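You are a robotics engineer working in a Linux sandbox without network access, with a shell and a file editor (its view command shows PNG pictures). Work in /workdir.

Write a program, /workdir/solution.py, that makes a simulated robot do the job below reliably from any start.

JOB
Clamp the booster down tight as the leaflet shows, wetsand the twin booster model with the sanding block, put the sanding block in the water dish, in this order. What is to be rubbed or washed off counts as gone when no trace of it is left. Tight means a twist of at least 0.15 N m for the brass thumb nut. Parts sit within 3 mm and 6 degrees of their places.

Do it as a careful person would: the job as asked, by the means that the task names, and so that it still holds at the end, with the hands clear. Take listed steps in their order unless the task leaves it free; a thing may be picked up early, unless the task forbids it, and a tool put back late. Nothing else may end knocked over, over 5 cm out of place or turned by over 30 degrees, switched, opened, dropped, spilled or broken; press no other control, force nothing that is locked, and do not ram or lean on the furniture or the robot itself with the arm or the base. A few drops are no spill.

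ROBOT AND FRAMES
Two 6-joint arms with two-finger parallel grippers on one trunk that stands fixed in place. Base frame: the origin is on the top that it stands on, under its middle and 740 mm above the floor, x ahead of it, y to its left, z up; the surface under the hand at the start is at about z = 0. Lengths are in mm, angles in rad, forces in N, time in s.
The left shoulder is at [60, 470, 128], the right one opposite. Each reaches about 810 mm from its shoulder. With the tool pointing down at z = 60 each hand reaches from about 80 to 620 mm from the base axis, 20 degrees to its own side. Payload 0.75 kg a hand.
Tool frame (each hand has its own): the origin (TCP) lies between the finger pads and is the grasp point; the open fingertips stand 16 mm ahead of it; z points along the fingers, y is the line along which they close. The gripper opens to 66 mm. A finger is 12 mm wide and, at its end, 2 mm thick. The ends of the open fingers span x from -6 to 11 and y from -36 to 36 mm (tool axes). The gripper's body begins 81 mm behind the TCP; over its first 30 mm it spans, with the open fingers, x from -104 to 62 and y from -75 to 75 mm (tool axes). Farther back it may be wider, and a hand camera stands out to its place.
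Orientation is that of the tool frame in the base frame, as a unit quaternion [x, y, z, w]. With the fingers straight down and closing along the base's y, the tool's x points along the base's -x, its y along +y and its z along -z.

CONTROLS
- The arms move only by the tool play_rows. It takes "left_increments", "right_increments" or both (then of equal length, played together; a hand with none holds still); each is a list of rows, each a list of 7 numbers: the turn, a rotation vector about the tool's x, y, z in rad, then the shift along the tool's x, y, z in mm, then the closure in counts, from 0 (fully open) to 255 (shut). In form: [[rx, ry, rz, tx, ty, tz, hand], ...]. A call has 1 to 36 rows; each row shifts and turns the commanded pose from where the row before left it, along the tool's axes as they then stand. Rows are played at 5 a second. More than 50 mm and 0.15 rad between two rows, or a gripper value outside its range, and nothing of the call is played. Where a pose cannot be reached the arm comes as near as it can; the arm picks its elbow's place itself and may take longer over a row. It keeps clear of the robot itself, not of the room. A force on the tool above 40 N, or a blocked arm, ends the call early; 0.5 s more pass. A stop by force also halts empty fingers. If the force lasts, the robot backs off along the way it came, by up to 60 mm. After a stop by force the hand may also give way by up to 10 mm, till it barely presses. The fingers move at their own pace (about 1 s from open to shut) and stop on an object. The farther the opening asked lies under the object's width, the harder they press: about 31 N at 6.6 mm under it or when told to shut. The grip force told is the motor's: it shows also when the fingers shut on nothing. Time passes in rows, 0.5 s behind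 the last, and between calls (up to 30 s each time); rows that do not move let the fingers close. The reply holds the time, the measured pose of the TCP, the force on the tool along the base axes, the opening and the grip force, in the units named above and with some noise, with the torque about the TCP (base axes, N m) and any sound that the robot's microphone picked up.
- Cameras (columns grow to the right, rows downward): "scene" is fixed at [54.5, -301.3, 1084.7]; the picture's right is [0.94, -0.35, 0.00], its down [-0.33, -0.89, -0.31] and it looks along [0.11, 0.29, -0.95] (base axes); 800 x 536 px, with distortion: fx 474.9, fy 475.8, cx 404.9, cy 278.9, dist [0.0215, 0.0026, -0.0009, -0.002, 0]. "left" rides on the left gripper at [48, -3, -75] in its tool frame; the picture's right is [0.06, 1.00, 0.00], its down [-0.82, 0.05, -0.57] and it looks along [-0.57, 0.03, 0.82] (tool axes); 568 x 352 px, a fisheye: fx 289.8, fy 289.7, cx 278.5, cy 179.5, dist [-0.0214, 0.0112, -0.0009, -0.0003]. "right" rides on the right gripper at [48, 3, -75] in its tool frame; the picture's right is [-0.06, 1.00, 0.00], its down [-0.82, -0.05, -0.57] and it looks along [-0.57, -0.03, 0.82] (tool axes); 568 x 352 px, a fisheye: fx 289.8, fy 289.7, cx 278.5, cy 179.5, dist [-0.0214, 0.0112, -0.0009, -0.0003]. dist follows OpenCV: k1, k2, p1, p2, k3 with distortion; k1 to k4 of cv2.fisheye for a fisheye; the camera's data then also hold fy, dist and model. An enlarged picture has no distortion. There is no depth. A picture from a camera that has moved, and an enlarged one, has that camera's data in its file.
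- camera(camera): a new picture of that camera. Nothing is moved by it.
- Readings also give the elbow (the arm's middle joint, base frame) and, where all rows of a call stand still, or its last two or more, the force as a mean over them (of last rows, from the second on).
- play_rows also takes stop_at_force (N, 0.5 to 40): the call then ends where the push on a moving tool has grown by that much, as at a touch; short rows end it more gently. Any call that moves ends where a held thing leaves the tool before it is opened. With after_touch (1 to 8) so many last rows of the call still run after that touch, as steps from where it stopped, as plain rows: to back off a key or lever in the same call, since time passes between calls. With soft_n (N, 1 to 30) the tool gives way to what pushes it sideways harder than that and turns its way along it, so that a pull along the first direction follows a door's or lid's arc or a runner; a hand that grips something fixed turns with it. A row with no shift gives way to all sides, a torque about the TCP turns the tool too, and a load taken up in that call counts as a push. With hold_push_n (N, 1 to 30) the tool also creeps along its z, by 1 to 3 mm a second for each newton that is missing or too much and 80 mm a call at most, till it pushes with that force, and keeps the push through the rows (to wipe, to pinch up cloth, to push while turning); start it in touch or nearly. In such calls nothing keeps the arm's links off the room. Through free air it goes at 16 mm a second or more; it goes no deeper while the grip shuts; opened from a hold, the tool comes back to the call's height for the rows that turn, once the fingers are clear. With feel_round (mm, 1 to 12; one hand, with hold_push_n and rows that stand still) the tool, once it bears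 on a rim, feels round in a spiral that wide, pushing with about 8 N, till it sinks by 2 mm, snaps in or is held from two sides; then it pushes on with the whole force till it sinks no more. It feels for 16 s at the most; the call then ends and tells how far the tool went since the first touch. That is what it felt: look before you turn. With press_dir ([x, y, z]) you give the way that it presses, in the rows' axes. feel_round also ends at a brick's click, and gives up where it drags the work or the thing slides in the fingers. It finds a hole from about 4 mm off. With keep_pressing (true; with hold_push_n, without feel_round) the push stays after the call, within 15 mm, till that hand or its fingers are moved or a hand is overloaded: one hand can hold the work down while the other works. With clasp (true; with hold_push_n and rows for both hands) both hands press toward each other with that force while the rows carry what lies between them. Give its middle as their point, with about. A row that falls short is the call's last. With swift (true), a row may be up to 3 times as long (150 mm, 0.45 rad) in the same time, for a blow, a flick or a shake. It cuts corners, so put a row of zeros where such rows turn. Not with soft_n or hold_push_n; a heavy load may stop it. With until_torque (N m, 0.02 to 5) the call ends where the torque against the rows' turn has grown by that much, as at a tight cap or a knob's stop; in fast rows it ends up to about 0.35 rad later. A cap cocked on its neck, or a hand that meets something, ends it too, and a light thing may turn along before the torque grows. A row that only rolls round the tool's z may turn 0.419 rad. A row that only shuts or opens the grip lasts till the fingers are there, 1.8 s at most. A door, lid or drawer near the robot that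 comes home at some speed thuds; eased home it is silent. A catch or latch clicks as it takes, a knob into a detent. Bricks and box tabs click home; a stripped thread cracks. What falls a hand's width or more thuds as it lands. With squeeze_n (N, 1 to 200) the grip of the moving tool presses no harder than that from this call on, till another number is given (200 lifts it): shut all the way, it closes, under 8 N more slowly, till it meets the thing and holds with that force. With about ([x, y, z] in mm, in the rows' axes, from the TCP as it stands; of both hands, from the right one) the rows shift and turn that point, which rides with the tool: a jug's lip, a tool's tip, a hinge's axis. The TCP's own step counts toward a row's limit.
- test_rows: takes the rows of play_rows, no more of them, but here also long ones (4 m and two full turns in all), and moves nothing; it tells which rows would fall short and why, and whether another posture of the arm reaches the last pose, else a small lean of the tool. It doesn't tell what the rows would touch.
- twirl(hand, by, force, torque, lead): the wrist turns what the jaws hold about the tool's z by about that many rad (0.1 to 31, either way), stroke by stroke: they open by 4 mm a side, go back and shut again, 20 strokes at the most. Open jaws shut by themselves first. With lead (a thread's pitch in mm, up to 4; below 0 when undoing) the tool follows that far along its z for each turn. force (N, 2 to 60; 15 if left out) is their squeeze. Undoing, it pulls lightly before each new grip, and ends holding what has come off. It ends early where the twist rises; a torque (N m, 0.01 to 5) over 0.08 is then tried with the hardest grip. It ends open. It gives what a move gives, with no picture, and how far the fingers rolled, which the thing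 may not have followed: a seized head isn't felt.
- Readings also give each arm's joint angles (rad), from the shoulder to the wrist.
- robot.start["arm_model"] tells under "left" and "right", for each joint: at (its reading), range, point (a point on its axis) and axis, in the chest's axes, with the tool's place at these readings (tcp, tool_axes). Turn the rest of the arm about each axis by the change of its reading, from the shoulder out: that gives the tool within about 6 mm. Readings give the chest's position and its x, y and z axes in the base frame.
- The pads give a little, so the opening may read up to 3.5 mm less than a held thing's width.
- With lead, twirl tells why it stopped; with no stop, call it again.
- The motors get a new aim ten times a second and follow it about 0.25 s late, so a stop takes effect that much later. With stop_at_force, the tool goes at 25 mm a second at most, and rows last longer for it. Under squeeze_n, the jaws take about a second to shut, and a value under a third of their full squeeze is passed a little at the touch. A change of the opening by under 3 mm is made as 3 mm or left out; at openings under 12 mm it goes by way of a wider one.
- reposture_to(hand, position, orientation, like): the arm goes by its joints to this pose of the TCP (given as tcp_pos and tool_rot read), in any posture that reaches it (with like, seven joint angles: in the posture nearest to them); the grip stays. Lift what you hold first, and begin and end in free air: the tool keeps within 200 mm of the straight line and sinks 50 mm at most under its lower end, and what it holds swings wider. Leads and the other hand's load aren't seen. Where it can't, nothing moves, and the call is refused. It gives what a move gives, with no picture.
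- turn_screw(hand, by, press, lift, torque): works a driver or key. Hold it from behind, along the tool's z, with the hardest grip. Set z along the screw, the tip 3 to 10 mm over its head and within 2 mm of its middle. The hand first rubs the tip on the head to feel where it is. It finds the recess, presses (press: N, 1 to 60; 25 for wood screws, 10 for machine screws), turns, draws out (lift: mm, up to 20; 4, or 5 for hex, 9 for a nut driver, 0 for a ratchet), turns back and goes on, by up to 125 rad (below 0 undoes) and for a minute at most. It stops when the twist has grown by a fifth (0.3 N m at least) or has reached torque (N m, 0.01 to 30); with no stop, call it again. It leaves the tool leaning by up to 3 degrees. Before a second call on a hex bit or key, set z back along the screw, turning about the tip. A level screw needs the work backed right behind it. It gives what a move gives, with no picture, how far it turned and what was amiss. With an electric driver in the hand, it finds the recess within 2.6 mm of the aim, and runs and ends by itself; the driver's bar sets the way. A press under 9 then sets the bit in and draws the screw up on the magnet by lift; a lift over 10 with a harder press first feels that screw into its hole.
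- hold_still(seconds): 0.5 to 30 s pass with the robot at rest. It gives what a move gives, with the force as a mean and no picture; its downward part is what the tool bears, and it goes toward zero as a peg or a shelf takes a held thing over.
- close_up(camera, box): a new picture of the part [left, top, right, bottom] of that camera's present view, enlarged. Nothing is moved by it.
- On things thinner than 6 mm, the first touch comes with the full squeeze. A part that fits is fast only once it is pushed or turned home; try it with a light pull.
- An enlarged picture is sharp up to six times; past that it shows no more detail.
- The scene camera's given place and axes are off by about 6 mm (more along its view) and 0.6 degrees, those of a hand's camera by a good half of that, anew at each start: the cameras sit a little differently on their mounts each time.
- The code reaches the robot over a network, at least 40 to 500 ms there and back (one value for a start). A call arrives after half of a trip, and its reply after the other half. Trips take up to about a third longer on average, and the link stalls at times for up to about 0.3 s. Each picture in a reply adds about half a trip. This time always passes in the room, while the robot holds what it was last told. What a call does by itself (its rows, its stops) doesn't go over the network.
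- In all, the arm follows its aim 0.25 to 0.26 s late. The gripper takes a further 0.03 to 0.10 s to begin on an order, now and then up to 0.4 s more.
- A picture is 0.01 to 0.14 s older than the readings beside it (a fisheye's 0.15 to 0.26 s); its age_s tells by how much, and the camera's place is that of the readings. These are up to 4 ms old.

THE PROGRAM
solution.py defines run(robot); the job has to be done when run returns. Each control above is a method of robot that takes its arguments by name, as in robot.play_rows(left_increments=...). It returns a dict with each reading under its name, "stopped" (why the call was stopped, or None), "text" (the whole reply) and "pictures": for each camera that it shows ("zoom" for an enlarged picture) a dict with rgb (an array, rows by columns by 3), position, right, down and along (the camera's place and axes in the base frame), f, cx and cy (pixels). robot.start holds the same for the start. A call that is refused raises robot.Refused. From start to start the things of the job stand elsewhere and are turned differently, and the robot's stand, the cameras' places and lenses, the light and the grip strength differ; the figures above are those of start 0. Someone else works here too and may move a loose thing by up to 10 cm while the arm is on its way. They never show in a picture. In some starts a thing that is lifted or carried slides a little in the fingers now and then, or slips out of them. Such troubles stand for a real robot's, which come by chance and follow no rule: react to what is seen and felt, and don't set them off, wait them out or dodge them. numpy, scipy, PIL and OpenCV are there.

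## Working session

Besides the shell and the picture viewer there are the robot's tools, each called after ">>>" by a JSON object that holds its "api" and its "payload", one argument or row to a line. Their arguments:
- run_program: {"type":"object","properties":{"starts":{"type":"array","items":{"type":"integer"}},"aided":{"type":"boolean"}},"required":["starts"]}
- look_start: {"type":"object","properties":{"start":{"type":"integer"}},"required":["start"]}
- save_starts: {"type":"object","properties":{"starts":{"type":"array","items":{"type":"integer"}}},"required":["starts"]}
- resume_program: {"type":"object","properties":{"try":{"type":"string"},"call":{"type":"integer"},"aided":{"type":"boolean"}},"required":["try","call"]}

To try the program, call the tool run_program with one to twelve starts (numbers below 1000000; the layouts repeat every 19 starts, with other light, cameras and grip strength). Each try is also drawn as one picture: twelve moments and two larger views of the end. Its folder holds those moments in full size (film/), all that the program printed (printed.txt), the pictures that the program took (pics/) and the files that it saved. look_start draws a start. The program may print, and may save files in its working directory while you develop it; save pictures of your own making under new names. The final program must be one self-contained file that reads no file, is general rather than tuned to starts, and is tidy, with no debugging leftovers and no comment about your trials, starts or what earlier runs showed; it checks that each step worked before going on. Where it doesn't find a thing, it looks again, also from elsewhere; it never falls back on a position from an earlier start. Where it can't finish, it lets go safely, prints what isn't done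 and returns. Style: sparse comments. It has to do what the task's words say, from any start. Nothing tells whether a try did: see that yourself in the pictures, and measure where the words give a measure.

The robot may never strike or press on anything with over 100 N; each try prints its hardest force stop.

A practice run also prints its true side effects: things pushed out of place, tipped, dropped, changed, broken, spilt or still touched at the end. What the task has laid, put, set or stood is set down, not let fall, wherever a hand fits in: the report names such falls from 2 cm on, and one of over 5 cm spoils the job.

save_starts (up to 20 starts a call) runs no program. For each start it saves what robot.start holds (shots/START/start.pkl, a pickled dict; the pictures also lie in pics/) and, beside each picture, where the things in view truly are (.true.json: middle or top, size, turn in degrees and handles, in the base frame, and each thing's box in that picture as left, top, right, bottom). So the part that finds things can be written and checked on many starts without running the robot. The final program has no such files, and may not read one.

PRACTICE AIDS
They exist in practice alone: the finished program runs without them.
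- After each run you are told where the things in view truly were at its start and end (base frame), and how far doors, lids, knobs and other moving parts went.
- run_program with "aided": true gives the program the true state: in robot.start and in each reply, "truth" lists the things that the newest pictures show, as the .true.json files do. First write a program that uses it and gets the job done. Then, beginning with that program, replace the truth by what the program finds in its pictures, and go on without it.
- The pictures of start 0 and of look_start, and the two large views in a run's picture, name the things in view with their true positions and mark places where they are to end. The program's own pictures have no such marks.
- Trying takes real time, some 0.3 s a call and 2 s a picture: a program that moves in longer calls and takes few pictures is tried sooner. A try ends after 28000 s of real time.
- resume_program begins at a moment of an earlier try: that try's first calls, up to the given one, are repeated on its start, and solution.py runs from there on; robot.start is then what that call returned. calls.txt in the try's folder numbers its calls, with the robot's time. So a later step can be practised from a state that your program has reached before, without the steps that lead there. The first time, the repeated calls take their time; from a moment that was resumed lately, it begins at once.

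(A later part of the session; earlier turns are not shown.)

```bash
cd /workdir && cat src/f_hand.py src/g_world.py
```

```text
# ---------------------------------------------------------------- one arm with its gripper and camera

MOUNTS = {"left": pose((48, -2.93, -74.7), rot(np.array([-28.07, -26.4, 83.62]) * DEG)),
          "right": pose((48, 2.93, -74.7), rot(np.array([-26.84, -28.52, 90.24]) * DEG))}
FINGERS = shift(3.2)
FULL_OPENING = 66.0
FRICTION = np.array([3, 11, 7, 2.5, 4, 4]) * 1e-3
RUN_UP = np.array([14, 22, 16, -16, -20, 16]) * 1e-3
BODY = Shape().box(-104, 62, -75, 75, -190, -81).box(28, 78, -25, 25, -100, -58).done()


class Mishap(Exception):
    """A step did not go as planned."""


@functools.lru_cache
def hand_points(gap):
    """Points on the fingers and the body, in the tool frame."""
    depth = np.array([0, 4, 9, 15, 22, 30, 42, 56, 75, 97])[:, None, None] / 97
    fingers = [c[:4] + (c[4:] - c[:4]) * depth for c in finger_shape(gap).corners]
    underside = np.stack(np.meshgrid(np.linspace(-104, 62, 7), np.linspace(-75, 75, 7), -81.0), -1)
    return np.vstack([apply(FINGERS, np.reshape(fingers, (-1, 3))), underside.reshape(-1, 3), BODY.points])


class Hand:
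    """Poses are true ones: the joints' zero errors and the camera's mount are corrected here."""

    def __init__(self, robot, side):
        self.robot, self.side = robot, side
        self.sign = 1 if side == "left" else -1
        self.chain = Chain(robot.start["arm_model"][side], shift(z=robot.start["chest position"][2]))
        self.lens = View(robot.start["pictures"][side])
        self.mount, self.error = MOUNTS[side], np.zeros(6)
        self.sag, self.way = np.array([0, 4, 0, 0, 2, 0]) * 1e-3, np.zeros(6)
        self.closure = 0
        self.load, self.hold = None, None
        self.note(robot.start)
        self.aim, self.aim_known = self.read, False

    def note(self, reply):
        position, quaternion, angles, self.gap, self.force = (
            reply[f"{self.side}_{key}"] for key in ("tcp_pos", "tool_rot", "joint angles", "finger_gap", "force"))
        self.read = pose(position, Rotation.from_quat(quaternion).as_matrix())
        self.q = self.chain.refine(np.array(angles)[JOINTS], self.read)
        self.reply = reply

    @property
    def T(self):
        return self.chain.forward(self.q + self.error)

    def joints(self, T, slack=3.0, margin=0.02):
        """The joint readings that put the tool at T, or None."""
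        if self.chain.slack(T) < slack:
            return None
        q = self.chain.inverse(T) - self.error
        low, high = self.chain.range.T
        return q if (q > low + margin).all() and (q < high - margin).all() and q[4] > 0.1 + margin else None

    def lifted(self, T, height):
        """T raised, and drawn in toward the shoulder as far as the reach asks for."""
        T = moved(T, height * EZ)
        arm = apply(T, self.chain.wrist) - self.chain.shoulder
        most = np.sqrt(max((self.chain.span - 6) ** 2 - arm[2] ** 2, 0))
        return moved(T, -unit(arm * [1, 1, 0]) * max(norm(arm[:2]) - most, 0))

    def rows_to(self, T):
        step = offset(T, self.aim)
        rows = []
        for point in between(self.aim, T, int(max(norm(step[:3]) / 48, norm(step[3:]) / 0.145)) + 1):
            change, self.aim = inv(self.aim) @ point, point
            rows.append([*map(float, rotvec(change)), *map(float, change[:3, 3]), self.closure])
        return rows

    def command(self, q):
        return self.chain.forward(q - self.sag + FRICTION * self.way)

    def assume_rest(self):
        """After the robot has changed the commanded pose by itself."""
        self.aim, self.aim_known = self.command(self.q), False

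    def send(self, rows, **options):
        """Plays the rows. False where they ended early."""
        for i in range(0, len(rows), 36):
            self.note(self.robot.play_rows(**{f"{self.side}_increments": rows[i:i + 36]}, **options))
            dbg_call(self, options)  #dbg
            early = bool(self.reply["stopped"]) or "short" in self.reply["text"]
            if early or "hold_push_n" in options:
                self.assume_rest()
            if early:
                return False
        return True

    def follow(self, path, free=True, **options):
        """Goes through the joint readings in path, leading each joint by its friction."""
        rows, anchor = [], self.q - 0.003 * self.way
        for q in path:
            anchor = np.clip(anchor, q - 0.003, q + 0.003)
            self.way = (q - anchor) / 0.003
            rows += self.rows_to(self.command(q))
        sliding = ((path[-1] - np.array([self.q] + path)) * self.way).max(0) > 0.012
        done = self.send(rows + self.rows_to(self.aim), **options)
        if done and free:
            self.sag = np.clip(self.sag + 0.7 * (self.q - path[-1]) * sliding, -0.05, 0.05)
        return done

    def path_to(self, goal, step):
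        way = offset(goal, self.T)
        count = int(max(norm(way[:3]) / step, norm(way[3:]) / 0.08)) + 1
        path = [self.joints(T, 1, 0) for T in between(self.T, goal, count)]
        if any(q is None for q in path) or np.abs(np.diff([self.q] + path, axis=0)).max() > 0.6:
            raise Mishap(f"the {self.side} arm cannot go straight there")
        return path

    def go_on(self, goal, step, **options):
        """Goes on in the same direction as before, so with the same lag. False where it was stopped."""
        lag = self.chain.refine(self.q, self.aim) - self.q
        rows = [row for q in self.path_to(goal, step) for row in self.rows_to(self.chain.forward(q + lag))]
        return self.send(rows + self.rows_to(self.aim), **options)

    def press(self, force, depth, way=-EZ, **options):
        """Creeps along the way, by about that depth, till the tool pushes with that force."""
        ahead = self.chain.forward(self.path_to(moved(self.T, 20 * way), 20)[-1])
        way = self.aim[:3, :3].T @ unit(ahead[:3, 3] - self.chain.forward(self.q)[:3, 3])
        return self.send(self.rows_to(self.aim) * min(int(6 + depth / 2.5), 36), hold_push_n=force, press_dir=way.tolist(), **options)

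    def move(self, goal, step=15.0, free=True):
        if not self.follow(self.path_to(goal, step), free):
            raise Mishap(f"the {self.side} arm was stopped on its way")

    def settle(self, goal, mm=0.6, tries=5):
        """Comes down to the goal from the same side till it is hit: friction spoils small corrections."""
        end = self.joints(goal)
        if end is None:
            raise Mishap(f"the {self.side} arm does not reach there")
        for _ in range(tries):
            if not self.follow([end - RUN_UP * share for share in (1, 1, 0.6, 0.3, 0.1, 0)]):
                raise Mishap(f"the {self.side} arm was stopped on its way")
            if norm(offset(self.T, goal)[:3] * [1, 1, 0.5]) < mm:
                break
        dbg('settle', _, offset(self.T, goal) * [1, 1, 1, 57, 57, 57])  #dbg

    def resync(self):
        """Makes the commanded pose known again after the robot has changed it by itself."""
        if not self.aim_known:
            self.note(self.robot.reposture_to(
                hand=self.side, position=self.aim[:3, 3].tolist(), like=list(self.reply[f"{self.side}_joint angles"]),
                orientation=Rotation.from_matrix(self.aim[:3, :3]).as_quat().tolist()))
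            self.aim_known = True

    def open(self, width):
        self.closure = int(np.clip(255 * (1 - width / FULL_OPENING), 0, 255))
        self.send(self.rows_to(self.aim))

    def shut(self, squeeze=200):
        self.closure = 255
        self.send(self.rows_to(self.aim), squeeze_n=squeeze)
        self.send(self.rows_to(self.aim) * 2)

    def twirl(self, angle, **options):
        """Turns a nut with a pitch of 1 mm. Tells whether the twist has stopped it."""
        self.note(self.robot.twirl(hand=self.side, by=angle, lead=float(np.sign(angle)), **options))
        self.closure = int(255 * (1 - min(self.gap / FULL_OPENING, 1)))
        self.assume_rest()
        dbg('twirl', self.T[:3, 3], self.gap, self.reply['t'], {k: v for k, v in self.reply.items() if not k.startswith(('left', 'right', 'chest', 'text', 'truth', 'pictures'))})  #dbg
        return bool(self.reply["stopped"])

    def look(self, points):
        """An enlarged picture of the part of the camera's view that holds the points."""
        self.lens.T = self.T @ self.mount
        uv = np.clip(self.lens.pixels(points), (50, 0), self.lens.size - (50, 0))
        middle, half = (uv.min(0) + uv.max(0)) / 2, np.maximum(np.ptp(uv, axis=0) / 2 + 6, 120)
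        box = np.clip([middle - half, middle + half], 0, self.lens.size).ravel()
        view = View(self.robot.close_up(camera=self.side, box=[int(v) for v in box])["pictures"]["zoom"])
        view.q = self.chain.refine(self.q, view.T @ inv(MOUNTS[self.side]))
        view.tool = self.chain.forward(view.q + self.error)
        view.T = view.tool @ self.mount
        view.blockers = [(finger_shape(round(self.gap)), view.tool @ FINGERS, 1.0)]
        dbg_view(view, self.gap)  #dbg
        return view


# ---------------------------------------------------------------- what stands where

COUNTS = {"plate": 1, "booster": 1, "dish": 1, "saddle": 3, "block": 1, "nut": 2, "bar": 2}


class Thing:
    """doubt: how far off its place may be, in mm. seat: its pose on the plate, once fitted. rest: a measured pose."""

    def __init__(self, kind, T, doubt=12.0):
        self.kind, self.shape, self.T, self.doubt = kind, SHAPES[kind], T, doubt
        self.seat, self.rest = None, None

    @property
    def centre(self):
        return apply(self.T, self.shape.centre)

    def outline(self, grow=0.0):
        grow = np.array([grow, grow, 0])
        return apply(self.T, list(itertools.product(*zip(self.shape.lo - grow, self.shape.hi + grow))))

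    def beside(self, P):
        """How far the points lie outside its footprint, negative inside."""
        out = np.abs(apply(inv(self.T), P) - self.shape.centre)[..., :2] - (self.shape.hi - self.shape.centre)[:2]
        return norm(np.maximum(out, 0)) + np.minimum(out.max(-1), 0)


ROBOT = Shape().lathe([(55, 0, 0), (55, 30, 0)]).lathe([(28, 0, 0), (28, 900, 0)])
for side in (-1, 1):
    ROBOT.lathe([(105, 0, 0), (105, 14, 0)], shift(60, side * 470)).lathe([(65, 0, 0), (65, 150, 0)], shift(60, side * 470))
ROBOT.done()


class World:
    def __init__(self):
        self.things, self.board = [], None

    def all(self, kind):
        return [thing for thing in self.things if thing.kind == kind]

    @property
    def plate(self):
        return self.all("plate")[0]

    @property
    def complete(self):
        return len(self.things) == sum(COUNTS.values())

    def put(self, thing, T, doubt):
        thing.T, thing.doubt = T, doubt
        for other in self.things:
            if thing.kind == "plate" and other.seat is not None:
                other.T, other.doubt = T @ other.seat, doubt

    def ground(self, P):
        height = np.where(self.board.beside(P) < 0, BOARD_TOP, 0.0)
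        for plate in self.all("plate"):
            height = np.where(plate.beside(P) < 0, BOARD_TOP + PLATE_TOP, height)
        return height

    def before_leaflet(self, P):
        """Distance from the leaflet, which leans away behind the board."""
        return (self.board.outline()[:, 0].max() + 8 + 0.7 * P[:, 2] - P[:, 0]) * 0.82

    def clearance(self, T, gap, skip=()):
        """The least distance between a hand at T and everything else, up to 20 mm."""
        points, fingers = apply(T, hand_points(round(gap))), finger_shape(round(gap))
        least = min(20.0, ROBOT.distance(points).min(), self.before_leaflet(points).min(), 630 - np.abs(points[:, 1]).max())
        for thing in self.things:
            near = points[thing.beside(points) < 20]
            if len(near) and thing not in skip:
                corners = apply(inv(T) @ thing.T, thing.shape.points)
                least = min(least, thing.shape.distance(apply(inv(thing.T), near)).min(), BODY.distance(corners).min(),
                            fingers.distance(apply(inv(FINGERS), corners)).min())
        return least

    def ceiling(self, P):
        """The height from which points may travel freely."""
        if not self.complete:
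            return np.full(len(P), 125.0)
        over_plate = np.clip(150 - 0.7 * self.plate.beside(P), 68, 120)
        return np.maximum(over_plate, P[:, 2] + (15 - self.before_leaflet(P)) / 0.57)

    def room_for(self, thing, T):
        """Whether the thing would stand level and free at T."""
        lo, hi = thing.shape.lo, thing.shape.hi
        grid = np.meshgrid(*(np.linspace(a, b, int((b - a) / 14) + 2) for a, b in zip(lo[:2], hi[:2])), 0.0)
        P = apply(T, np.stack(grid, -1).reshape(-1, 3))
        edge = self.board.beside(P)
        if edge.max() > -8 and edge.min() < 12 or min(ROBOT.distance(P).min(), self.before_leaflet(P).min()) < 15:
            return False
        return all(other.beside(P).min() > 12 + other.doubt for other in self.things if other is not thing)


# ---------------------------------------------------------------- grasps

class Grasp:
    """A tool pose in a thing's frame, with the fingertips at `tips`, leaning by pitch between the pads."""

    def __init__(self, tips, across, width, pitch=0.0, cost=0.0, down=-EZ, play=8.0):
        self.width, self.opening, self.pitch = width, width + 2 * play, pitch
        self.cost = cost + abs(pitch) / 12
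        level = pose(tips, np.column_stack([np.cross(across, down), across, down]))
        self.T = level @ shift(z=-5) @ turn(EY, pitch * DEG) @ shift(z=-11) @ inv(FINGERS)


def grasps_for(kind):
    pitches, signs = (0, 10, -10, 20, -20, 32, -32), (1, -1)
    if kind in ("saddle", "bar"):
        tips = 5.0 if kind == "saddle" else 14.5
        spots = [(0, tips, 0), (14, min(tips, 9), 3), (-14, min(tips, 9), 3), (28, 5, 5), (-28, 5, 5)]
        return [Grasp((0, y, z), s * EX, 14, pitch, cost) for y, z, cost in spots for s in signs for pitch in pitches]
    if kind == "nut":
        ways = [rot(EZ * a * DEG) @ EY for a in range(0, 360, 30)]
        return [Grasp(3.2 * np.cross(EZ, way) + 5 * EZ, way, 26, pitch) for way in ways for pitch in pitches]
    if kind == "booster":
        return [Grasp((x, y, 6), s * EY, 30, pitch, abs(x) / 15, play=4.5) for x in (-19, 19, -35, 35)
                for y in (-TUBE_Y, TUBE_Y) for s in signs for pitch in pitches]
    return [Grasp((0, 0, 9), s * EY, 28, pitch) for s in signs for pitch in pitches]


GRASPS = {kind: grasps_for(kind) for kind in ("saddle", "bar", "nut", "booster", "block")}



# ---------------------------------------------------------------- finding things

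TINTS = {"saddle": ((-0.5, -0.5), 0.3), "bar": ((0.35, 0.33), 0.33), "nut": ((0.37, 0.82), 0.25), "block": ((0.28, 0.7), 0.25)}


def rests_of(kind):
    """The ways in which a thing can lie, upright first, with its middle above the origin."""
    shape = SHAPES[kind]
    rolls = (0, 90, -90, 180)[:3 if kind == "block" else 4 if kind in TINTS else 1]
    poses = [turn(EX if kind == "block" else EY, roll * DEG) @ pose(-shape.centre) for roll in rolls]
    return [moved(T, -apply(T, shape.points)[:, 2].min() * EZ) for T in poses]


RESTS = {kind: rests_of(kind) for kind in SHAPES}


def level(thing):
    """The level frame under a thing, from which RESTS give its poses."""
    axis = thing.T[:3, 1] if thing.kind in ("saddle", "bar", "nut") else np.cross(EZ, thing.T[:3, 0])
    lowest = apply(thing.T, thing.shape.points)[:, 2].min()
    return pose((*thing.centre[:2], lowest), rot(EZ * np.arctan2(-axis[0], axis[1])))


def lying(thing):
    """The level pose that is most like the thing's own."""
    return min((level(thing) @ rest for rest in RESTS[thing.kind]), key=lambda T: norm(T[:3, 2] - thing.T[:3, 2]))


def leanings(thing, board):
    """Poses of a thing that lies across the board's edge."""
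    edge = board.beside(thing.outline())
    if edge.min() > 8 or edge.max() < -8 or thing.kind == "plate":
        return []
    out = unit(np.array([board.beside(thing.centre + e) - board.beside(thing.centre - e) for e in np.eye(3)]))
    most = min(np.arctan(2 * BOARD_TOP / np.ptp(thing.outline() @ out)), 22 * DEG)
    return [pose(thing.centre, rot(np.cross(EZ, out) * most * k) @ lying(thing)[:3, :3]) @ pose(-thing.shape.centre) for k in (0.55, 1)]


def locate(view, thing, board=None):
    """The best fit of the thing near where it is thought to be. Given the board, also in other ways of lying."""
    doubt = thing.doubt + 2
    prior = belief((10, 10, min(doubt, 6)), (5, 5, 6)) if thing.rest is None else belief((10, 10, 1.5), (0.25, 0.25, 6))

    def match(T):
        round_about = thing.kind in ("nut", "dish") and abs(T[2, 2]) > 0.7
        degrees = 0 if round_about else 90 if thing.kind == "nut" and T is not thing.T else min(doubt / 2, 9)
        starts = sweep(view, thing.shape, turned(T, degrees, 4 if thing.kind in TINTS else 2), doubt)
        return best_fit(view, thing.shape, starts, prior, thing.rest) if starts else Fit(T)

    best = match(thing.T)
    if board and best.score < 0.78:
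        others = [level(thing) @ rest for rest in RESTS[thing.kind]]
        fits = [match(T) for T in others if T[:3, 2] @ thing.T[:3, 2] < 0.7] + [match(T) for T in leanings(thing, board)]
        best = max([best] + fits, key=lambda fit: fit.score + 0.1 * (fit.T[2, 2] > 0.7) + 0.02 * (fit is best))
    return best


def grounded(view, thing, T, height):
    """T slid along the line of sight till the thing's lowest point is at that height."""
    ray = T[:3, 3] - view.T[:3, 3]
    return moved(T, ray * (height - apply(T, thing.shape.points)[:, 2].min()) / ray[2])


def tint_map(view, kind, grey):
    if kind not in TINTS:
        return np.zeros(view.rgb.shape[:2], np.float32)
    tint, spread = TINTS[kind]
    like = np.exp(-0.5 * (norm(tones(view.smooth)[..., 1:] - grey - tint) / spread) ** 2)
    return cv2.GaussianBlur(like.astype(np.float32), (0, 0), 6 * view.f[0] / view.T[2, 3])


def find_board(view):
    starts = turned(turn(EZ, np.pi / 2), 10, 1)
    board = Thing("board", scan(view, SHAPES["board"], starts, 6.0, tint_map(view, "board", 0), 1)[0], 8.0)
    fit = best_fit(view, board.shape, [board.T], belief(10, (0.5, 0.5, 3)))
    board.T = pose(grounded(view, board, pose(fit.T[:3, 3]), 0)[:3, 3], rot(EZ * heading(fit.T)))
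    return board if fit.score > 0.35 else None


def find_all(view, world, kind, count, least=0.5):
    """Up to so many things of the kind that the world does not hold yet, the clearest first."""
    grid = np.stack(np.meshgrid(np.linspace(-380, 380, 40), np.linspace(-140, 140, 15), BOARD_TOP), -1).reshape(1, -1, 3)
    uv = view.pixels(apply(world.board.T, grid))
    grey = np.median(np.vstack([tones(sample(view.smooth, uv))[view.inside(uv)], np.zeros(3)]), axis=0)[1:]
    tint = tint_map(view, kind, grey)
    degrees, step = {"plate": (2, 4.0), "booster": (2.5, 4.0), "nut": (360, 2.0), "dish": (360, 3.0)}.get(kind, (4, 1.7))
    starts = [shift(z=6) @ turn(EZ, a * DEG) for a in np.arange(0, 360 if kind == "booster" else 180, degrees)]
    others = [other for other in world.things if not (other.kind in ("plate", "dish") and kind in TINTS)]

    def free(P):
        return np.min([world.before_leaflet(P), ROBOT.distance(P)] + [other.beside(P) for other in others], axis=0) > 2

    pixels = np.stack(np.mgrid[:tint.shape[0]:6, :tint.shape[1]:6][::-1], -1)
    bonus = (0.1 if kind == "bar" else 0.4) * tint[::6, ::6] + free(view.under(pixels.reshape(-1, 2), 15.0)).reshape(pixels.shape[:2])
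    found = []
    for T in scan(view, SHAPES[kind], starts, step, bonus, count + (4 if kind in TINTS else 2)):
        thing = Thing(kind, T, 6.0)
        thing.T[2, 3] = world.ground(thing.outline()).mean()
        fit = locate(view, thing, world.board)
        thing.T, thing.doubt = grounded(view, thing, fit.T, max(world.ground(thing.outline(-3)).mean() - 1, 0)), 12.0
        colour = sample(tint, view.pixels(np.vstack([thing.centre, thing.outline(-4)]))[None]).mean() if kind in TINTS else 0.5
        dbg('  candidate', kind, fmt(fit.T), round(fit.score, 2), round(fit.worst, 2), round(fit.sight, 2), round(float(colour), 2))  #dbg
        if fit.score > least and fit.worst > 0.6 * least and fit.sight > 0.3 and colour > 0.15 and free(thing.centre[None]):
            found.append((fit.score + fit.worst + 0.3 * colour, thing))
    things = []
    for _, thing in sorted(found, key=lambda item: -item[0]):
        if all(other.beside(thing.centre) > 3 for other in things):
            things.append(thing)
    return things[:count]
```

```bash
cd /workdir && cat src/h_cell.py src/i_handling.py
```

```text
# ---------------------------------------------------------------- moving about and looking

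class Cell:
    """Both hands in the world that they know."""

    def __init__(self, robot):
        self.robot, self.world = robot, World()
        self.hands = [Hand(robot, "left"), Hand(robot, "right")]
        self.scene_shift = np.zeros(3)

    def raised(self, hand, q):
        """The joint readings next to q that keep the hand and its load over all things and off the camera pole."""
        T = hand.chain.forward(q + hand.error)
        points = hand_points(round(hand.gap))
        if hand.load:
            points = np.vstack([points, apply(hand.hold, hand.load.shape.points)])
        points = apply(T, points)
        lift = max((self.world.ceiling(points) - points[:, 2]).max(), 0)
        pushes = np.arange(0, 150, 5)[:, None] * unit(T[:3, 3] * [1, 1, 0])
        push = next((push for push in pushes if norm((points + push)[:, :2]).min() > 45), pushes[-1])
        if not lift and not push.any():
            return q
        higher = hand.joints(hand.lifted(moved(T, push), lift), 1, 0)
        if higher is None or np.abs(higher - q).max() > 1.0:
            return q + np.array([0, -1, 0, 0, 0, 0]) * lift / norm(T[:2, 3] - hand.chain.shoulder[:2])
        return higher

    def travel(self, hand, goal):
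        """Up, across and down to the goal."""
        end = hand.joints(goal)
        if end is None:
            raise Mishap(f"the {hand.side} arm does not reach there")
        way = offset(goal, hand.T)
        if norm(way[:3]) < 30 and np.abs(end - hand.q).max() < 0.4:
            return hand.move(goal)
        hand.move(hand.chain.forward(self.raised(hand, hand.q) + hand.error), 25)
        hand.resync()
        if max(abs(hand.q[0]), abs(end[0])) > 110 * DEG:
            self.swing(hand, hand.joints(self.folded(hand, 65)))
        self.swing(hand, self.raised(hand, end))
        hand.move(goal, 20)

    def swing(self, hand, top):
        for count in range(1, 120):
            ends = [hand.chain.forward(q) for q in np.linspace(hand.q, top, count + 1)[[0, 1, -2, -1]]]
            steps = np.array([offset(*ends[:2]), offset(*ends[2:])])
            if norm(steps[:, :3]).max() < 28 and norm(steps[:, 3:]).max() < 0.12:
                break
        if not hand.follow([self.raised(hand, q) for q in np.linspace(hand.q, top, count + 1)[1:]]):
            raise Mishap(f"the {hand.side} arm was stopped on its way")

    def folded(self, hand, degrees):
        """The arm folded in, and swung inward by so many degrees."""
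        R = rot(-hand.sign * degrees * DEG * EZ)
        return pose(hand.chain.shoulder + R @ (220, 0, 70), R @ DOWN)

    def park(self, hand, degrees):
        if norm(offset(self.folded(hand, degrees), hand.T)[:3]) > 30:
            self.travel(hand, self.folded(hand, degrees))

    def use(self, hand):
        """Gets the other hand out of this one's way."""
        for other in self.hands:
            if other is not hand and other.T[0, 3] > -50:
                self.park(other, 0)
        return hand

    def scene(self):
        """The whole top from above, joined from enlarged parts of the scene camera's view."""
        whole = View(self.robot.start["pictures"]["scene"])
        grid = np.stack(np.meshgrid(np.arange(20, 561, 20), np.arange(-540, 461, 20), 10.0), -1).reshape(-1, 3)
        uv = whole.pixels(grid)
        uv, tile = uv[whole.inside(uv)], whole.size * whole.scale(grid.mean(0)) / 1.7
        corner = (uv.min(0) + uv.max(0) - np.ceil(np.ptp(uv, axis=0) / tile) * tile) / 2
        views = []
        for cell in np.unique((uv - corner) // tile, axis=0):
            box = np.clip([corner + cell * tile - 4, corner + (cell + 1) * tile + 4], 0, whole.size)
            views.append(View(self.robot.close_up(camera="scene", box=box.astype(int).ravel().tolist())["pictures"]["zoom"]))
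            views[-1].T = moved(views[-1].T, self.scene_shift)
        return overhead(views, (0, -590), (600, 510))

    def overviews(self):
        """The scene camera's view, then the hands' views of one patch after another."""
        for degrees in (135, 0):
            for hand in self.hands:
                self.park(hand, degrees)
            yield self.scene()
        if self.world.board:
            for y, x in itertools.product((350, 120, -120, -380), (150, 380)):
                hand, point = self.use(self.hands[y < 0]), np.array([x, y, 0.0])
                self.travel(hand, self.viewpoints(hand, point, 1)[0])
                view = hand.look(point + list(itertools.product((-190, 190), (-190, 190), (0,))))
                yield overhead([view], point - 200, point + 200)

    def survey(self):
        """Finds all loose things anew."""
        world = self.world
        known = world.all("plate")
        for number, view in enumerate(self.overviews()):
            if number == 0:
                world.things = [thing for thing in world.things if thing.seat is not None]
                if known:
                    self.find_plate_again(view, known[0])
            world.board = world.board or find_board(view)
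            for kind, count in COUNTS.items():
                if world.board and len(world.all(kind)) < count:
                    world.things += find_all(view, world, kind, count - len(world.all(kind)))
            dbg('survey', number, [(t.kind, t.centre.round().tolist(), round(float(t.T[2, 2]), 2)) for t in world.things])  #dbg
            if world.complete:
                return
        raise Mishap("not all things are found")

    def find_plate_again(self, view, plate):
        """Keeps the plate's exact pose unless it has been moved."""
        seated, self.world.things = self.world.things, []
        view.blockers = [(thing.shape, thing.T, 1.0) for thing in seated]
        fit, view.blockers = locate(view, plate), []
        if fit.score < 0.5:
            fit = next((Fit(thing.T) for thing in find_all(view, self.world, "plate", 1, 0.3)), Fit(plate.T))
        self.world.things = [plate] + seated
        T = grounded(view, plate, fit.T, BOARD_TOP)
        change = wrap(heading(T) - heading(plate.T), np.pi)
        if norm((T - plate.T)[:2, 3]) > 5 or abs(change) > 2 * DEG:
            plate.rest = pose((*T[:2, 3], BOARD_TOP), rot(EZ * (heading(plate.T) + change)))
            self.world.put(plate, plate.rest, 9.0)

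    def blockers(self, view, thing):
        near = [other for other in self.world.things if other is not thing and other.kind != "plate"
                and other.doubt < 6 and norm(other.centre - thing.centre) < 200]
        return view.blockers[:1] + [(other.shape, other.T, 1.0) for other in near]

    def find(self, view, thing):
        view.blockers = self.blockers(view, thing)
        fit = locate(view, thing, self.world.board if thing.seat is None and thing.kind != "plate" else None)
        dbg_fit(view, thing, fit)  #dbg
        return fit

    def observe(self, hand, thing, view=None):
        view = view or hand.look(thing.outline(thing.doubt))
        fit, before = self.find(view, thing), thing.T
        if fit.score < 0.45 or fit.sight < 0.1:
            raise Mishap(f"the {thing.kind} is not where it was seen")
        self.world.put(thing, fit.T, 3.0)
        ground = self.world.ground(thing.outline(3))
        if thing.kind != "plate" and np.ptp(ground) == 0 and slope(lying(thing)[:3, :3] @ thing.T[2, :3]) < 5 * DEG:
            height = np.clip(level(thing)[2, 3], ground[0], ground[0] + 1.5)
            thing.T = grounded(view, thing, pose(thing.centre, lying(thing)[:3, :3]) @ pose(-thing.shape.centre), height)
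        return offset(thing.T, before)

    def check_hold(self, hand, view=None):
        """Finds how the load sits between the fingers."""
        thing = hand.load
        thing.T = hand.T @ hand.hold
        if abs(hand.gap - hand.grasp.width) > 4.5:
            raise Mishap(f"the {thing.kind} is not in the fingers")
        view = view or hand.look(thing.outline(4))
        view.blockers = view.blockers[:1]
        axes, guess = view.tool[:3, :3], view.tool @ hand.hold
        prior = belief((4, 0.6, 4), (4 if thing.kind == "booster" else 0.7, 6, 0.7), axes)
        starts = [nudged(guess, np.r_[axes @ (x, 0, z), 0, 0, 0]) for x, z in ((0, 0), (3, 0), (-3, 0), (0, 3), (0, -3))]
        fit = best_fit(view, thing.shape, starts, prior, view.tool @ inv(hand.grasp.T))
        dbg_fit(view, thing, fit, 'hold', offset(inv(view.tool) @ fit.T, inv(hand.grasp.T)) * [1, 1, 1, 57, 57, 57])  #dbg
        if fit.score < 0.4:
            raise Mishap(f"the {thing.kind} sits askew in the fingers")
        hand.hold, thing.T = inv(view.tool) @ fit.T, fit.T

    def viewpoints(self, hand, point, count):
        """Poses from which the hand's camera sees the point, as unlike each other as can be."""
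        found = []
        for bearing, back, height, aside in itertools.product(range(0, 360, 30), range(30, 400, 70), (145, 210), (-20, 20)):
            R = rot(EZ * bearing * DEG)
            T = pose(point * [1, 1, 0] + R @ (-back, 0, height), R @ rot(EZ * aside * DEG) @ DOWN)
            q = hand.joints(T, 20, 0.2)
            if q is not None and self.world.clearance(T, FULL_OPENING) >= 20:
                found.append((back + height, np.r_[T[:3, 3], 70 * q[5]], T))
        nearest = min(item[0] for item in found)
        found = sorted((item for item in found if item[0] <= nearest + 150), key=lambda item: item[0])
        chosen = found[:1]
        while len(chosen) < count:
            chosen.append(max(found, key=lambda item: min(norm(item[1] - other[1]) for other in chosen)))
        return [item[2] for item in chosen[:1] + sorted(chosen[1:], key=lambda item: item[1][3])]

    def calibrate(self, hand, sightings):
        """Looks at the plate and the fingertips from several sides, and finds the arm's and the camera's errors."""
        plate, tips = self.world.plate, []
        for goal in self.viewpoints(hand, plate.centre, 5):
            self.travel(hand, goal)
            plate.doubt = 14.0 if tips else 34.0
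            ends = apply(hand.T @ FINGERS, [(-8, -42, 20), (12, 42, -5)])
            view = hand.look(np.vstack([plate.outline(plate.doubt / 2), ends]))
            fit = self.find(view, plate)
            if fit.score < 0.5 or fit.sight < 0.3:
                continue
            sightings.append((hand, view.q, inv(view.T) @ fit.T, fit.info))
            view.T, view.blockers = MOUNTS[hand.side], []
            starts = [shift(x, 0, z) for x in (-1, 3, 7) for z in (-3, 0, 3)]
            tips.append(best_fit(view, finger_shape(round(hand.gap), 30), starts, belief(4, 0.05)).T[:3, 3])
            hand.tips = np.median(tips, axis=0)
            self.adjust(sightings)
        dbg('tips', np.array(tips).round(1).tolist())  #dbg
        if len(tips) < 3:
            raise Mishap(f"the {hand.side} camera does not find the plate")

    def get_bearings(self):
        """Calibrates both arms on the plate, and by that the scene camera."""
        world, sightings = self.world, []
        seen, world.plate.rest = world.plate.centre, None
        for hand in self.hands[::-1]:
            self.calibrate(self.use(hand), sightings)
        world.plate.rest, change = world.plate.T, (world.plate.centre - seen) * [1, 1, 0]
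        self.scene_shift = self.scene_shift + change
        for thing in world.things + [world.board]:
            if thing is not world.plate:
                thing.T = moved(thing.T, change)

    def adjust(self, sightings):
        """The joint errors, camera turns and plate pose that agree best with all sightings."""
        hands = [hand for hand in self.hands if any(hand is item[0] for item in sightings)]
        plate = self.world.plate
        level = pose((*plate.T[:2, 3], BOARD_TOP), rot(EZ * heading(plate.T)))
        spread = np.r_[15, 15, 1, np.array([0.5, 0.5, 3] + [0.7, 0.5, 0.5, 2, 2, 4, 0.4, 0.4, 0.4] * len(hands)) * DEG]
        noise = np.linalg.inv(belief(0.5, 0.2))
        weights = [np.linalg.cholesky(np.linalg.inv(np.linalg.inv(item[3]) + noise)).T for item in sightings]

        def misses(x):
            for hand, own in zip(hands, (x * spread)[6:].reshape(-1, 9)):
                hand.error = own[:6]
                hand.mount = FINGERS @ pose(R=rot(own[6:])) @ pose(-hand.tips) @ MOUNTS[hand.side]
            plate.T = nudged(level, (x * spread)[:6])
            return np.concatenate([x] + [W @ offset(hand.chain.forward(q + hand.error) @ hand.mount @ seen, plate.T)
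                                         for (hand, q, seen, _), W in zip(sightings, weights)])

        left = misses(least_squares(misses, np.zeros(len(spread)), loss="soft_l1", f_scale=2, max_nfev=15).x)
        plate.doubt = 3.0
        dbg('adjust', hands[-1].error / DEG, 'plate', fmt(plate.T), 'rms', left[len(spread):].std().round(2))  #dbg


# ---------------------------------------------------------------- taking, carrying and setting down

HALF_TURN = turn(EZ, np.pi)


class Handler(Cell):
    def reach_cost(self, hand, T, grasp, above):
        """What speaks against holding a thing at T and coming from so high above; inf if it cannot be done."""
        tool = T @ grasp.T
        slack = hand.chain.slack(moved(tool, above * EZ))
        return grasp.cost + max(30 - slack, 0) / 8 if slack > 7 else np.inf

    def pose_cost(self, hand, thing, T, grasp, above, opening):
        tool, cost = T @ grasp.T, self.reach_cost(hand, T, grasp, above)
        joints = [hand.joints(moved(tool, h * EZ), 7, 0.1) for h in (0, above)] if cost < np.inf else [None]
        if any(q is None for q in joints) or np.abs(joints[0] - joints[1]).max() > 1.0:
            return np.inf
        if norm(np.linspace(hand.chain.shoulder, apply(tool, hand.chain.wrist), 30)[:, :2]).min() < 75:
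            return np.inf
        room = min(self.world.clearance(moved(tool, h * EZ), opening, [thing]) for h in (0, 12))
        return cost + max(9 - room, 0) / 2 + max(abs(joints[0][5]) - 2.4, 0) if room > 2 else np.inf

    def holds(self, thing, T, above, upright=False):
        """All ways to hold the thing at T, as {(hand, grasp): cost}."""
        costs = {(hand, grasp): self.pose_cost(hand, thing, T, grasp, above, grasp.opening)
                 for hand in self.hands for grasp in GRASPS[thing.kind] if not (upright and grasp.pitch)}
        return {way: cost for way, cost in costs.items() if cost < np.inf}

    def spot_between(self, thing, givers, takers):
        """A free level place where one of the givers can set the thing down and one of the takers can take it."""
        turns = [0] if thing.kind == "nut" else range(0, 360, 15)
        spots = []
        for x, y, angle in itertools.product(range(100, 480, 20), range(-300, 301, 20), turns):
            T = pose((x, y, 0), rot(EZ * angle * DEG))
            T[2, 3] = self.world.ground(T[:3, 3])
            cost = sum(min(base + self.reach_cost(hand, T, grasp, 25) for (hand, grasp), base in ways[:12])
                       for ways in (givers, takers))
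            if cost < np.inf:
                spots.append((cost + norm(T[:3, 3] - thing.T[:3, 3]) / 400, T))
        for _, T in sorted(spots, key=lambda item: item[0]):
            if self.world.room_for(thing, T):
                best = [next((way for way, _ in ways[:12] if self.pose_cost(way[0], thing, T, way[1], 25, way[1].opening + 6) < np.inf), None)
                        for ways in (givers, takers)]
                if all(best):
                    return (*best[0], T)
        raise Mishap(f"there is no place to hand the {thing.kind} over")

    def pick(self, hand, thing, grasp):
        self.use(hand).open(grasp.opening)
        for _ in range(3):
            self.travel(hand, hand.lifted(thing.T @ grasp.T, 55))
            if norm(self.observe(hand, thing)[:3]) < 12:
                break
        if self.pose_cost(hand, thing, thing.T, grasp, 20, grasp.opening) == np.inf:
            return False
        hand.move(moved(thing.T @ grasp.T, 30 * EZ))
        self.observe(hand, thing)
        goal = thing.T @ grasp.T
        hand.move(moved(goal, 20 * EZ), 5)
        hand.settle(moved(goal, 20 * EZ), 1.0)
        if not hand.go_on(moved(goal, 2 * EZ), 4, stop_at_force=12):
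            raise Mishap(f"the fingers met something beside the {thing.kind}")
        for _ in range(2):
            if hand.T[2, 3] > goal[2, 3] + 1.5:
                hand.go_on(moved(hand.T, (goal[2, 3] + 0.8 - hand.T[2, 3]) * EZ), 2)
        hand.shut()
        dbg('shut', hand.gap, hand.reply[hand.side + '_grip_force'], offset(hand.T, goal)[:3])  #dbg
        hand.load, hand.grasp, hand.hold = thing, grasp, inv(grasp.T)
        hand.move(moved(hand.T, 20 * EZ), 7)
        hand.move(hand.lifted(hand.T, 30))
        self.check_hold(hand)
        return True

    def height_over(self, hand, T):
        return (inv(T) @ hand.T @ hand.hold)[2, 3]

    def release(self, hand, rise):
        thing, here = hand.load, hand.T
        thing.T, thing.doubt = here @ hand.hold, 4.0
        hand.open(hand.grasp.opening)
        hand.load = None
        dbg('opened', offset(hand.T, here)[:3])  #dbg
        hand.resync()
        dbg('resynced', offset(hand.T, here)[:3])  #dbg
        for height in (8, rise):
            hand.move(moved(here, height * EZ), 2 + height / 6)
            dbg('rose', offset(hand.T, moved(here, height * EZ))[:3])  #dbg

    def set_down(self, hand, T):
        self.travel(hand, moved(T @ inv(hand.hold), 22 * EZ))
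        with contextlib.suppress(Mishap):
            self.check_hold(hand)
        hand.move(moved(T @ inv(hand.hold), 6 * EZ), 5)
        hand.press(3, 10)
        dbg('set down, above by', self.height_over(hand, T))  #dbg
        self.release(hand, 22)

    def fetch(self, thing, targets, above):
        """Takes the thing so that it can go to one of the targets, handing it over if need be."""
        ends = [self.holds(thing, T, above, thing.kind == "nut") for T in targets]
        for _ in range(4):
            starts = self.holds(thing, thing.T, 20)
            direct = [(starts[way] + cost, way, i) for i, end in enumerate(ends) for way, cost in end.items() if way in starts]
            if direct:
                _, (hand, grasp), i = min(direct, key=lambda item: item[0])
                dbg('direct', thing.kind, hand.side, grasp.pitch, _)  #dbg
                if self.pick(hand, thing, grasp):
                    return hand, i
                continue
            takers = sorted((item for end in ends for item in end.items()), key=lambda item: item[1])
            givers = sorted(starts.items(), key=lambda item: item[1])
            if not takers or not givers:
                break
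            hand, grasp, T = self.spot_between(thing, givers, takers)
            dbg('via', thing.kind, hand.side, grasp.pitch, fmt(T))  #dbg
            if self.pick(hand, thing, grasp):
                self.set_down(hand, T)
        raise Mishap(f"no hand can bring the {thing.kind} to its place")

    def put_aside(self, hand):
        """Sets the load down at the nearest free place."""
        thing = hand.load
        thing.T = hand.T @ hand.hold
        rest = inv(level(thing)) @ lying(thing)
        spots = [pose((x, y, 0), rot(EZ * a * DEG) @ level(thing)[:3, :3]) @ rest
                 for x, y, a in itertools.product(range(110, 480, 25), range(-400, 401, 25), (0, 45, -45, 90, -90))]
        for T in sorted(spots, key=lambda T: norm(offset(T, thing.T) * [1, 1, 0, 0, 0, 40])):
            T = moved(T, self.world.ground(T[:3, 3]) * EZ)
            if self.world.room_for(thing, T) and self.pose_cost(hand, thing, T, hand.grasp, 25, hand.grasp.opening + 6) < np.inf:
                return self.set_down(hand, T)
        raise Mishap(f"there is no place to put the {thing.kind} down")

    def free_hands(self):
        """Gets both hands empty and up into free air."""
        for hand in self.hands:
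            hand.send(hand.rows_to(hand.aim))
            if hand.load and hand.gap < hand.grasp.width - 9:
                hand.load = None
            if not hand.load and hand.closure == 255:
                hand.open(hand.gap + 12)
            hand.move(hand.chain.forward(self.raised(hand, hand.q) + hand.error), 8, free=False)
        for hand in self.hands:
            if hand.load:
                self.put_aside(hand)
```

```bash
cd /workdir && cat src/j_job.py src/y_dbg.py exp.py build.py lg.sh snap.py
```

```text
# ---------------------------------------------------------------- the job

SEATS = [("saddle", shift(x, 0, SADDLE_SEAT), PIN_TIP if x == 0 else STUD_TIP) for x in (0, -STUD_X, STUD_X)]
SEATS += [("booster", shift(z=BOOSTER_SEAT), 50.0)]
SEATS += [("bar", shift(x, 0, BAR_SEAT), STUD_TIP - 12) for x in (-STUD_X, STUD_X)]
SEATS += [("nut", shift(x, 0, NUT_SEAT), STUD_TIP) for x in (-STUD_X, STUD_X)]


class Job(Handler):
    def sight(self, hand, seat):
        """Finds the plate and the load in one picture."""
        plate = self.world.plate
        hand.load.T = hand.T @ hand.hold
        reach = 130 if hand.load.kind == "booster" else 75
        around = apply(plate.T @ shift(*seat[:2, 3]), list(itertools.product((-reach, reach), (-60, 60), (PLATE_TOP,))))
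        view = hand.look(np.vstack([around, hand.load.outline()]))
        self.check_hold(hand, view)
        self.observe(hand, plate, view)

    def over(self, hand, seat, height):
        """The tool pose that holds the load over its seat, its underside that high on the plate."""
        return self.world.plate.T @ shift(z=height - seat[2, 3]) @ seat @ inv(hand.hold)

    def plate_in_sight(self, hand, T):
        """How much of the plate the hand's camera would see past its load from T."""
        hand.lens.T = T @ hand.mount
        hand.lens.blockers = [(hand.load.shape, T @ hand.hold, 1.0), (finger_shape(round(hand.gap)), T @ FINGERS, 1.0)]
        return len(edge_points(hand.lens, SHAPES["plate"], self.world.plate.T)[0])

    def line_up(self, hand, seat, entry):
        if hand.load.kind == "booster":
            top = self.over(hand, seat, STUD_TIP + 20)
            beside = [hand.lifted(top @ shift(x, y), 5) for x in (0, 40) for y in (-100, -70, 70, 100)]
            beside = [T for T in beside if hand.joints(T) is not None and self.world.clearance(T, hand.gap, [hand.load]) > 10]
            self.travel(hand, max(beside + [top], key=lambda T: self.plate_in_sight(hand, T)))
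            self.sight(hand, seat)
            self.travel(hand, self.over(hand, seat, STUD_TIP + 12))
            self.check_hold(hand)
            hand.settle(self.over(hand, seat, STUD_TIP + 4), 0.8)
            if not hand.go_on(self.over(hand, seat, entry + 6), 5, stop_at_force=10):
                raise Mishap("the booster does not pass the studs")
        else:
            self.travel(hand, self.over(hand, seat, entry + 14))
            self.sight(hand, seat)
            hand.move(self.over(hand, seat, entry + 6), 5)
            self.sight(hand, seat)
        hand.settle(self.over(hand, seat, entry + 3), 0.5)

    def press_home(self, hand, seat, within=3.8):
        home, down = self.world.plate.T @ seat, -self.world.plate.T[:3, 2]
        for options in ({}, {}, {"feel_round": 4}, {}, {"feel_round": 4}):
            hand.press(5, 0 if options else self.height_over(hand, home), down, **options)
            dbg('pressed', offset(hand.T @ hand.hold, home) * [1, 1, 1, 57, 57, 57])  #dbg
            if self.height_over(hand, home) < within:
                return
        raise Mishap(f"the {hand.load.kind} does not go down to its seat")

    def check_seat(self, hand, thing, seat):
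        plate = self.world.plate
        thing.T = plate.T @ seat
        view = hand.look(thing.outline(6))
        view.blockers = self.blockers(view, thing) + [(plate.shape, plate.T, 0.5)]
        starts = [moved(thing.T, d) for d in 2 * np.vstack([np.zeros(3), EX, EY, -EX, -EY])]
        fit = best_fit(view, thing.shape, starts, belief(2, 1), thing.T)
        miss = offset(inv(plate.T) @ fit.T, seat)
        dbg_fit(view, thing, fit, 'seat', miss * [1, 1, 1, 57, 57, 57])  #dbg
        if fit.score < 0.45 or norm(miss[:2]) > 5 or miss[2] > 6 or norm(miss[3:]) > 6 * DEG:
            raise Mishap(f"the {thing.kind} does not sit in its place")
        thing.seat, thing.doubt = seat, 3.0

    def bring(self, kind, seat, entry):
        thing = min((t for t in self.world.all(kind) if t.seat is None), key=lambda t: norm(t.centre - self.world.plate.centre))
        seats = [seat, seat @ HALF_TURN]
        hand, i = self.fetch(thing, [self.world.plate.T @ s for s in seats], STUD_TIP + 14 - seat[2, 3])
        self.line_up(hand, seats[i], entry)
        return hand, thing, seats[i]

    def fit_part(self, kind, seat, entry):
        hand, thing, seat = self.bring(kind, seat, entry)
        self.press_home(hand, seat)
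        self.release(hand, 45)
        self.check_seat(hand, thing, seat)

    def fit_nut(self, kind, seat, entry):
        hand, thing, seat = self.bring(kind, seat, entry)
        self.press_home(hand, seat, 11)
        for _ in range(3):
            if hand.twirl(25, force=18, torque=0.3):
                break
        else:
            raise Mishap("the nut does not get tight")
        self.release(hand, 45)
        self.check_seat(hand, thing, seat)

    def attempt(self, name, step, tries=4):
        for number in range(tries):
            try:
                if number:
                    self.free_hands()
                    self.survey()
                step()
                return True
            except (Mishap, self.robot.Refused) as trouble:
                print(f"{name}: {trouble}")
                dbg('MISHAP', name, trouble)  #dbg
        return False
#dbgfile
import pickle, time, base64
np.set_printoptions(precision=1, suppress=True, linewidth=220)
DBG = dict(calls=0, pics=0, fits=[], job=None, verbose=False, t=0)
def dbg(*a): print(f"[{DBG['calls']}]", *a, file=LOGFILE, flush=True)
LOGFILE = open('log.txt', 'w')
def fmt(T): return f"{T[:3,3]} ypr{Rotation.from_matrix(T[:3,:3]).as_euler('ZYX',degrees=True)}"
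def dbg_call(hand, options):
    r = hand.reply
    if r['stopped'] or 'short' in r['text'] or DBG['verbose'] or set(options) - {'squeeze_n'}:
        extra = [l for l in r['text'].split('\n') if not l.startswith(('t:', 'left_', 'right_', 'chest', 'stops so')) and 'joints allow' not in l]
        dbg(hand.side[0], {k: v for k, v in options.items() if k != 'press_dir'}, 'at', hand.T[:3, 3], 'f', hand.force, 'gap', hand.gap, ' '.join(extra)[:330])
def dbg_view(view, gap=0): view.call = DBG['calls']; view.gap = round(gap)
def dbg_fit(view, thing, fit, *more):
    DBG['fits'].append(dict(call=view.call, kind=thing.kind, cam=view.T.copy(), T=fit.T, guess=thing.T.copy(), score=fit.score, tool=getattr(view, 'tool', None), gap=getattr(view, 'gap', 14), blockers=[(next((k for k, s in SHAPES.items() if s is b[0]), None), b[1]) for b in view.blockers]))
    dbg('fit', thing.kind, f'{fit.score:.2f}/{fit.sight:.2f}', *(more or (fmt(fit.T), 'moved', offset(fit.T, thing.T)[:3])))
class Counted:
    def __init__(s, robot): s.r = robot; s.start = robot.start; s.Refused = robot.Refused
    def __getattr__(s, name):
        def call(**kw):
            DBG['calls'] += 1
            out = getattr(s.r, name)(**kw); DBG['t'] = out.get('t', DBG['t'])
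            if 'truth' in out: DBG['truth'] = out['truth']
            return out
        return call
KINDS = {'cradle plate': 'plate', 'twin booster model': 'booster', 'blue saddle': 'saddle', 'orange clamp bar': 'bar', 'brass thumb nut': 'nut', 'sanding block': 'block', 'water dish': 'dish', 'sanding board': 'board'}
def truth_world(world, truth):
    world.things = []
    for t in truth:
        if t['name'] in KINDS:
            th = Thing(KINDS[t['name']], pose((*t['centre'][:2], t['centre'][2] - SHAPES[KINDS[t['name']]].centre[2]), rot(EZ * t['yaw'] * DEG)), 8.0)
            if th.kind == 'board': world.board = th
            else: world.things.append(th)
def checkpoint(job, name):
    w = job.world
    keep = lambda o, skip: {k: v for k, v in vars(o).items() if k not in skip}
    state = dict(calls=DBG['calls'], name=name, board=w.board.T, things=[keep(t, ('shape',)) for t in w.things], job=keep(job, ('robot', 'world', 'hands')),
                 start={k: v for k, v in job.robot.start.items() if k in ('arm_model', 'chest position')}, lens={k: {**p, 'rgb': np.zeros((*p['rgb'].shape[:2], 0))} for k, p in job.robot.start['pictures'].items()},
                 hands=[dict(keep(h, ('robot', 'chain', 'lens', 'load', 'grasp', 'reply')), load=w.things.index(h.load) if h.load else None, grasp=vars(h.grasp) if h.load else None) for h in job.hands])
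    pickle.dump(state, open(f"ck_{DBG['calls']}.pkl", 'wb')); dbg('CHECKPOINT', name, 't', DBG['t'], 'cpu', round(time.process_time()))
def restore(robot, make):
    state = pickle.loads(base64.b64decode(RESUME))
    robot.start = {**robot.start, **state['start'], 'pictures': state['lens']}
    job = make(robot); w = job.world; DBG['calls'] = state['calls']
    w.board = Thing('board', state['board'])
    for d in state['things']:
        t = Thing(d['kind'], d['T']); vars(t).update(d); w.things.append(t)
    vars(job).update(state['job'])
    for h, d in zip(job.hands, state['hands']):
        vars(h).update(d); h.load = w.things[d['load']] if d['load'] is not None else None
        if h.load: h.grasp = Grasp((0, 0, 0), EX, 0); vars(h.grasp).update(d['grasp'])
    return job
def dbg_end(): pickle.dump(DBG['fits'], open('fits.pkl', 'wb')); dbg('END t', DBG['t'], 'cpu', round(time.process_time()))
RESUME = None
def truth_of(robot,name):
    return [(t['centre'],t['yaw']) for t in robot.camera(camera='scene').get('truth',[]) if name in t['name']]
def run(robot):
    robot=Counted(robot)
    try:
        if RESUME: c=restore(robot,Job)
        else:
            c=Job(robot);c.survey();c.get_bearings()
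            c.n=0;checkpoint(c,'cal')
        while c.n<6:
            if not c.attempt('seat',lambda:c.fit_part(*SEATS[c.n]),2): return
            c.n+=1;checkpoint(c,f'seat{c.n}')
        while c.n<8:
            if not c.attempt('seat',lambda:c.fit_nut(*SEATS[c.n]),2): return
            c.n+=1;checkpoint(c,f'seat{c.n}')
        for h in c.hands: c.park(h,0)
        dbg(robot.camera(camera='scene')['truth'])
        snap(c,'before');checkpoint(c,'parked')
    finally: dbg_end()
def snap(c,name):
    whole=View(c.robot.start['pictures']['scene']);whole.T=moved(whole.T,c.scene_shift);b=c.world.all('booster')[0];views=[]
    for x in (-45,45):
        uv=whole.pixels(apply(b.T,[(x,0,30)]))[0];half=whole.size/12
        v=View(c.robot.close_up(camera='scene',box=np.r_[uv-half,uv+half].astype(int).tolist())['pictures']['zoom']);v.T=moved(v.T,c.scene_shift);views.append(v)
    pickle.dump((views,b.T) and ([dict(rgb=v.rgb,T=v.T,f=v.f,c=v.c) for v in views],b.T),open(f'snap_{name}.pkl','wb'))
import sys,glob,base64,re
args=sys.argv[1:]
final='final' in args
main=next((a for a in args if a.endswith('.py')),'src/z_main.py')
ck=next((a for a in args if a.endswith('.pkl')),None)
parts=[open(f).read() for f in sorted(glob.glob('src/[a-y]_*.py'))]+[open(main).read()]
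if final:
    src=''.join(p for p in parts if not p.startswith('#dbgfile'))
    src=''.join(l for l in src.splitlines(True) if '#dbg' not in l)
else:
    src=''.join(parts)
    if ck: src=src.replace('RESUME = None','RESUME = %r'%base64.b64encode(open(ck,'rb').read()).decode())
compile(src,'solution.py','exec');open('solution.py','w').write(src);print(len(src.splitlines()),'lines')
#!/bin/bash
grep -v -E "candidate|survey|adjust|tips" runs/$1*/log.txt | sed -E 's/ypr//; s/ +/ /g; s/the commanded pose now.*//; s/\[ /[/g' | grep -v -E "${2:-zzzz}" | cut -c1-${3:-180}
from dev import *
def snap(path,k=6):
    ds,T=pickle.load(open(path,'rb'));xs=np.arange(-115,115,1/k);ys=np.arange(45,-45,-1/k)
    X,Y=np.meshgrid(xs,ys);Z=15+np.sqrt(np.maximum(225-(np.abs(Y)-22.5)**2,0));P=apply(T,np.stack([X,Y,Z],-1));out=np.zeros(P.shape,np.uint8)
    for d,side in zip(ds,(X<0,X>=0)):
        v=View(dict(rgb=d['rgb'],position=d['T'][:3,3],right=d['T'][:3,0],down=d['T'][:3,1],along=d['T'][:3,2],f=d['f'][0],fy=d['f'][1],cx=d['c'][0],cy=d['c'][1]));out[side]=sample(v.rgb,v.pixels(P))[side]
    return out
if __name__=='__main__':
    ims=[]
    for p in sys.argv[1:]:
        im=snap(p);hi=np.percentile(im,97);im=np.clip((im-hi*.62)/(hi*.42)*255,0,255).astype(np.uint8);cv2.putText(im,os.path.basename(p),(5,20),0,.7,(255,0,0),2)
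        for x in range(-100,101,20): cv2.putText(im,str(x),(int((x+115)*6),535),0,.45,(255,0,0),1)
        ims.append(im)
    sheet(ims,'v/m.png',1 if len(ims)<3 else 2,1380 if len(ims)<3 else 900)
```

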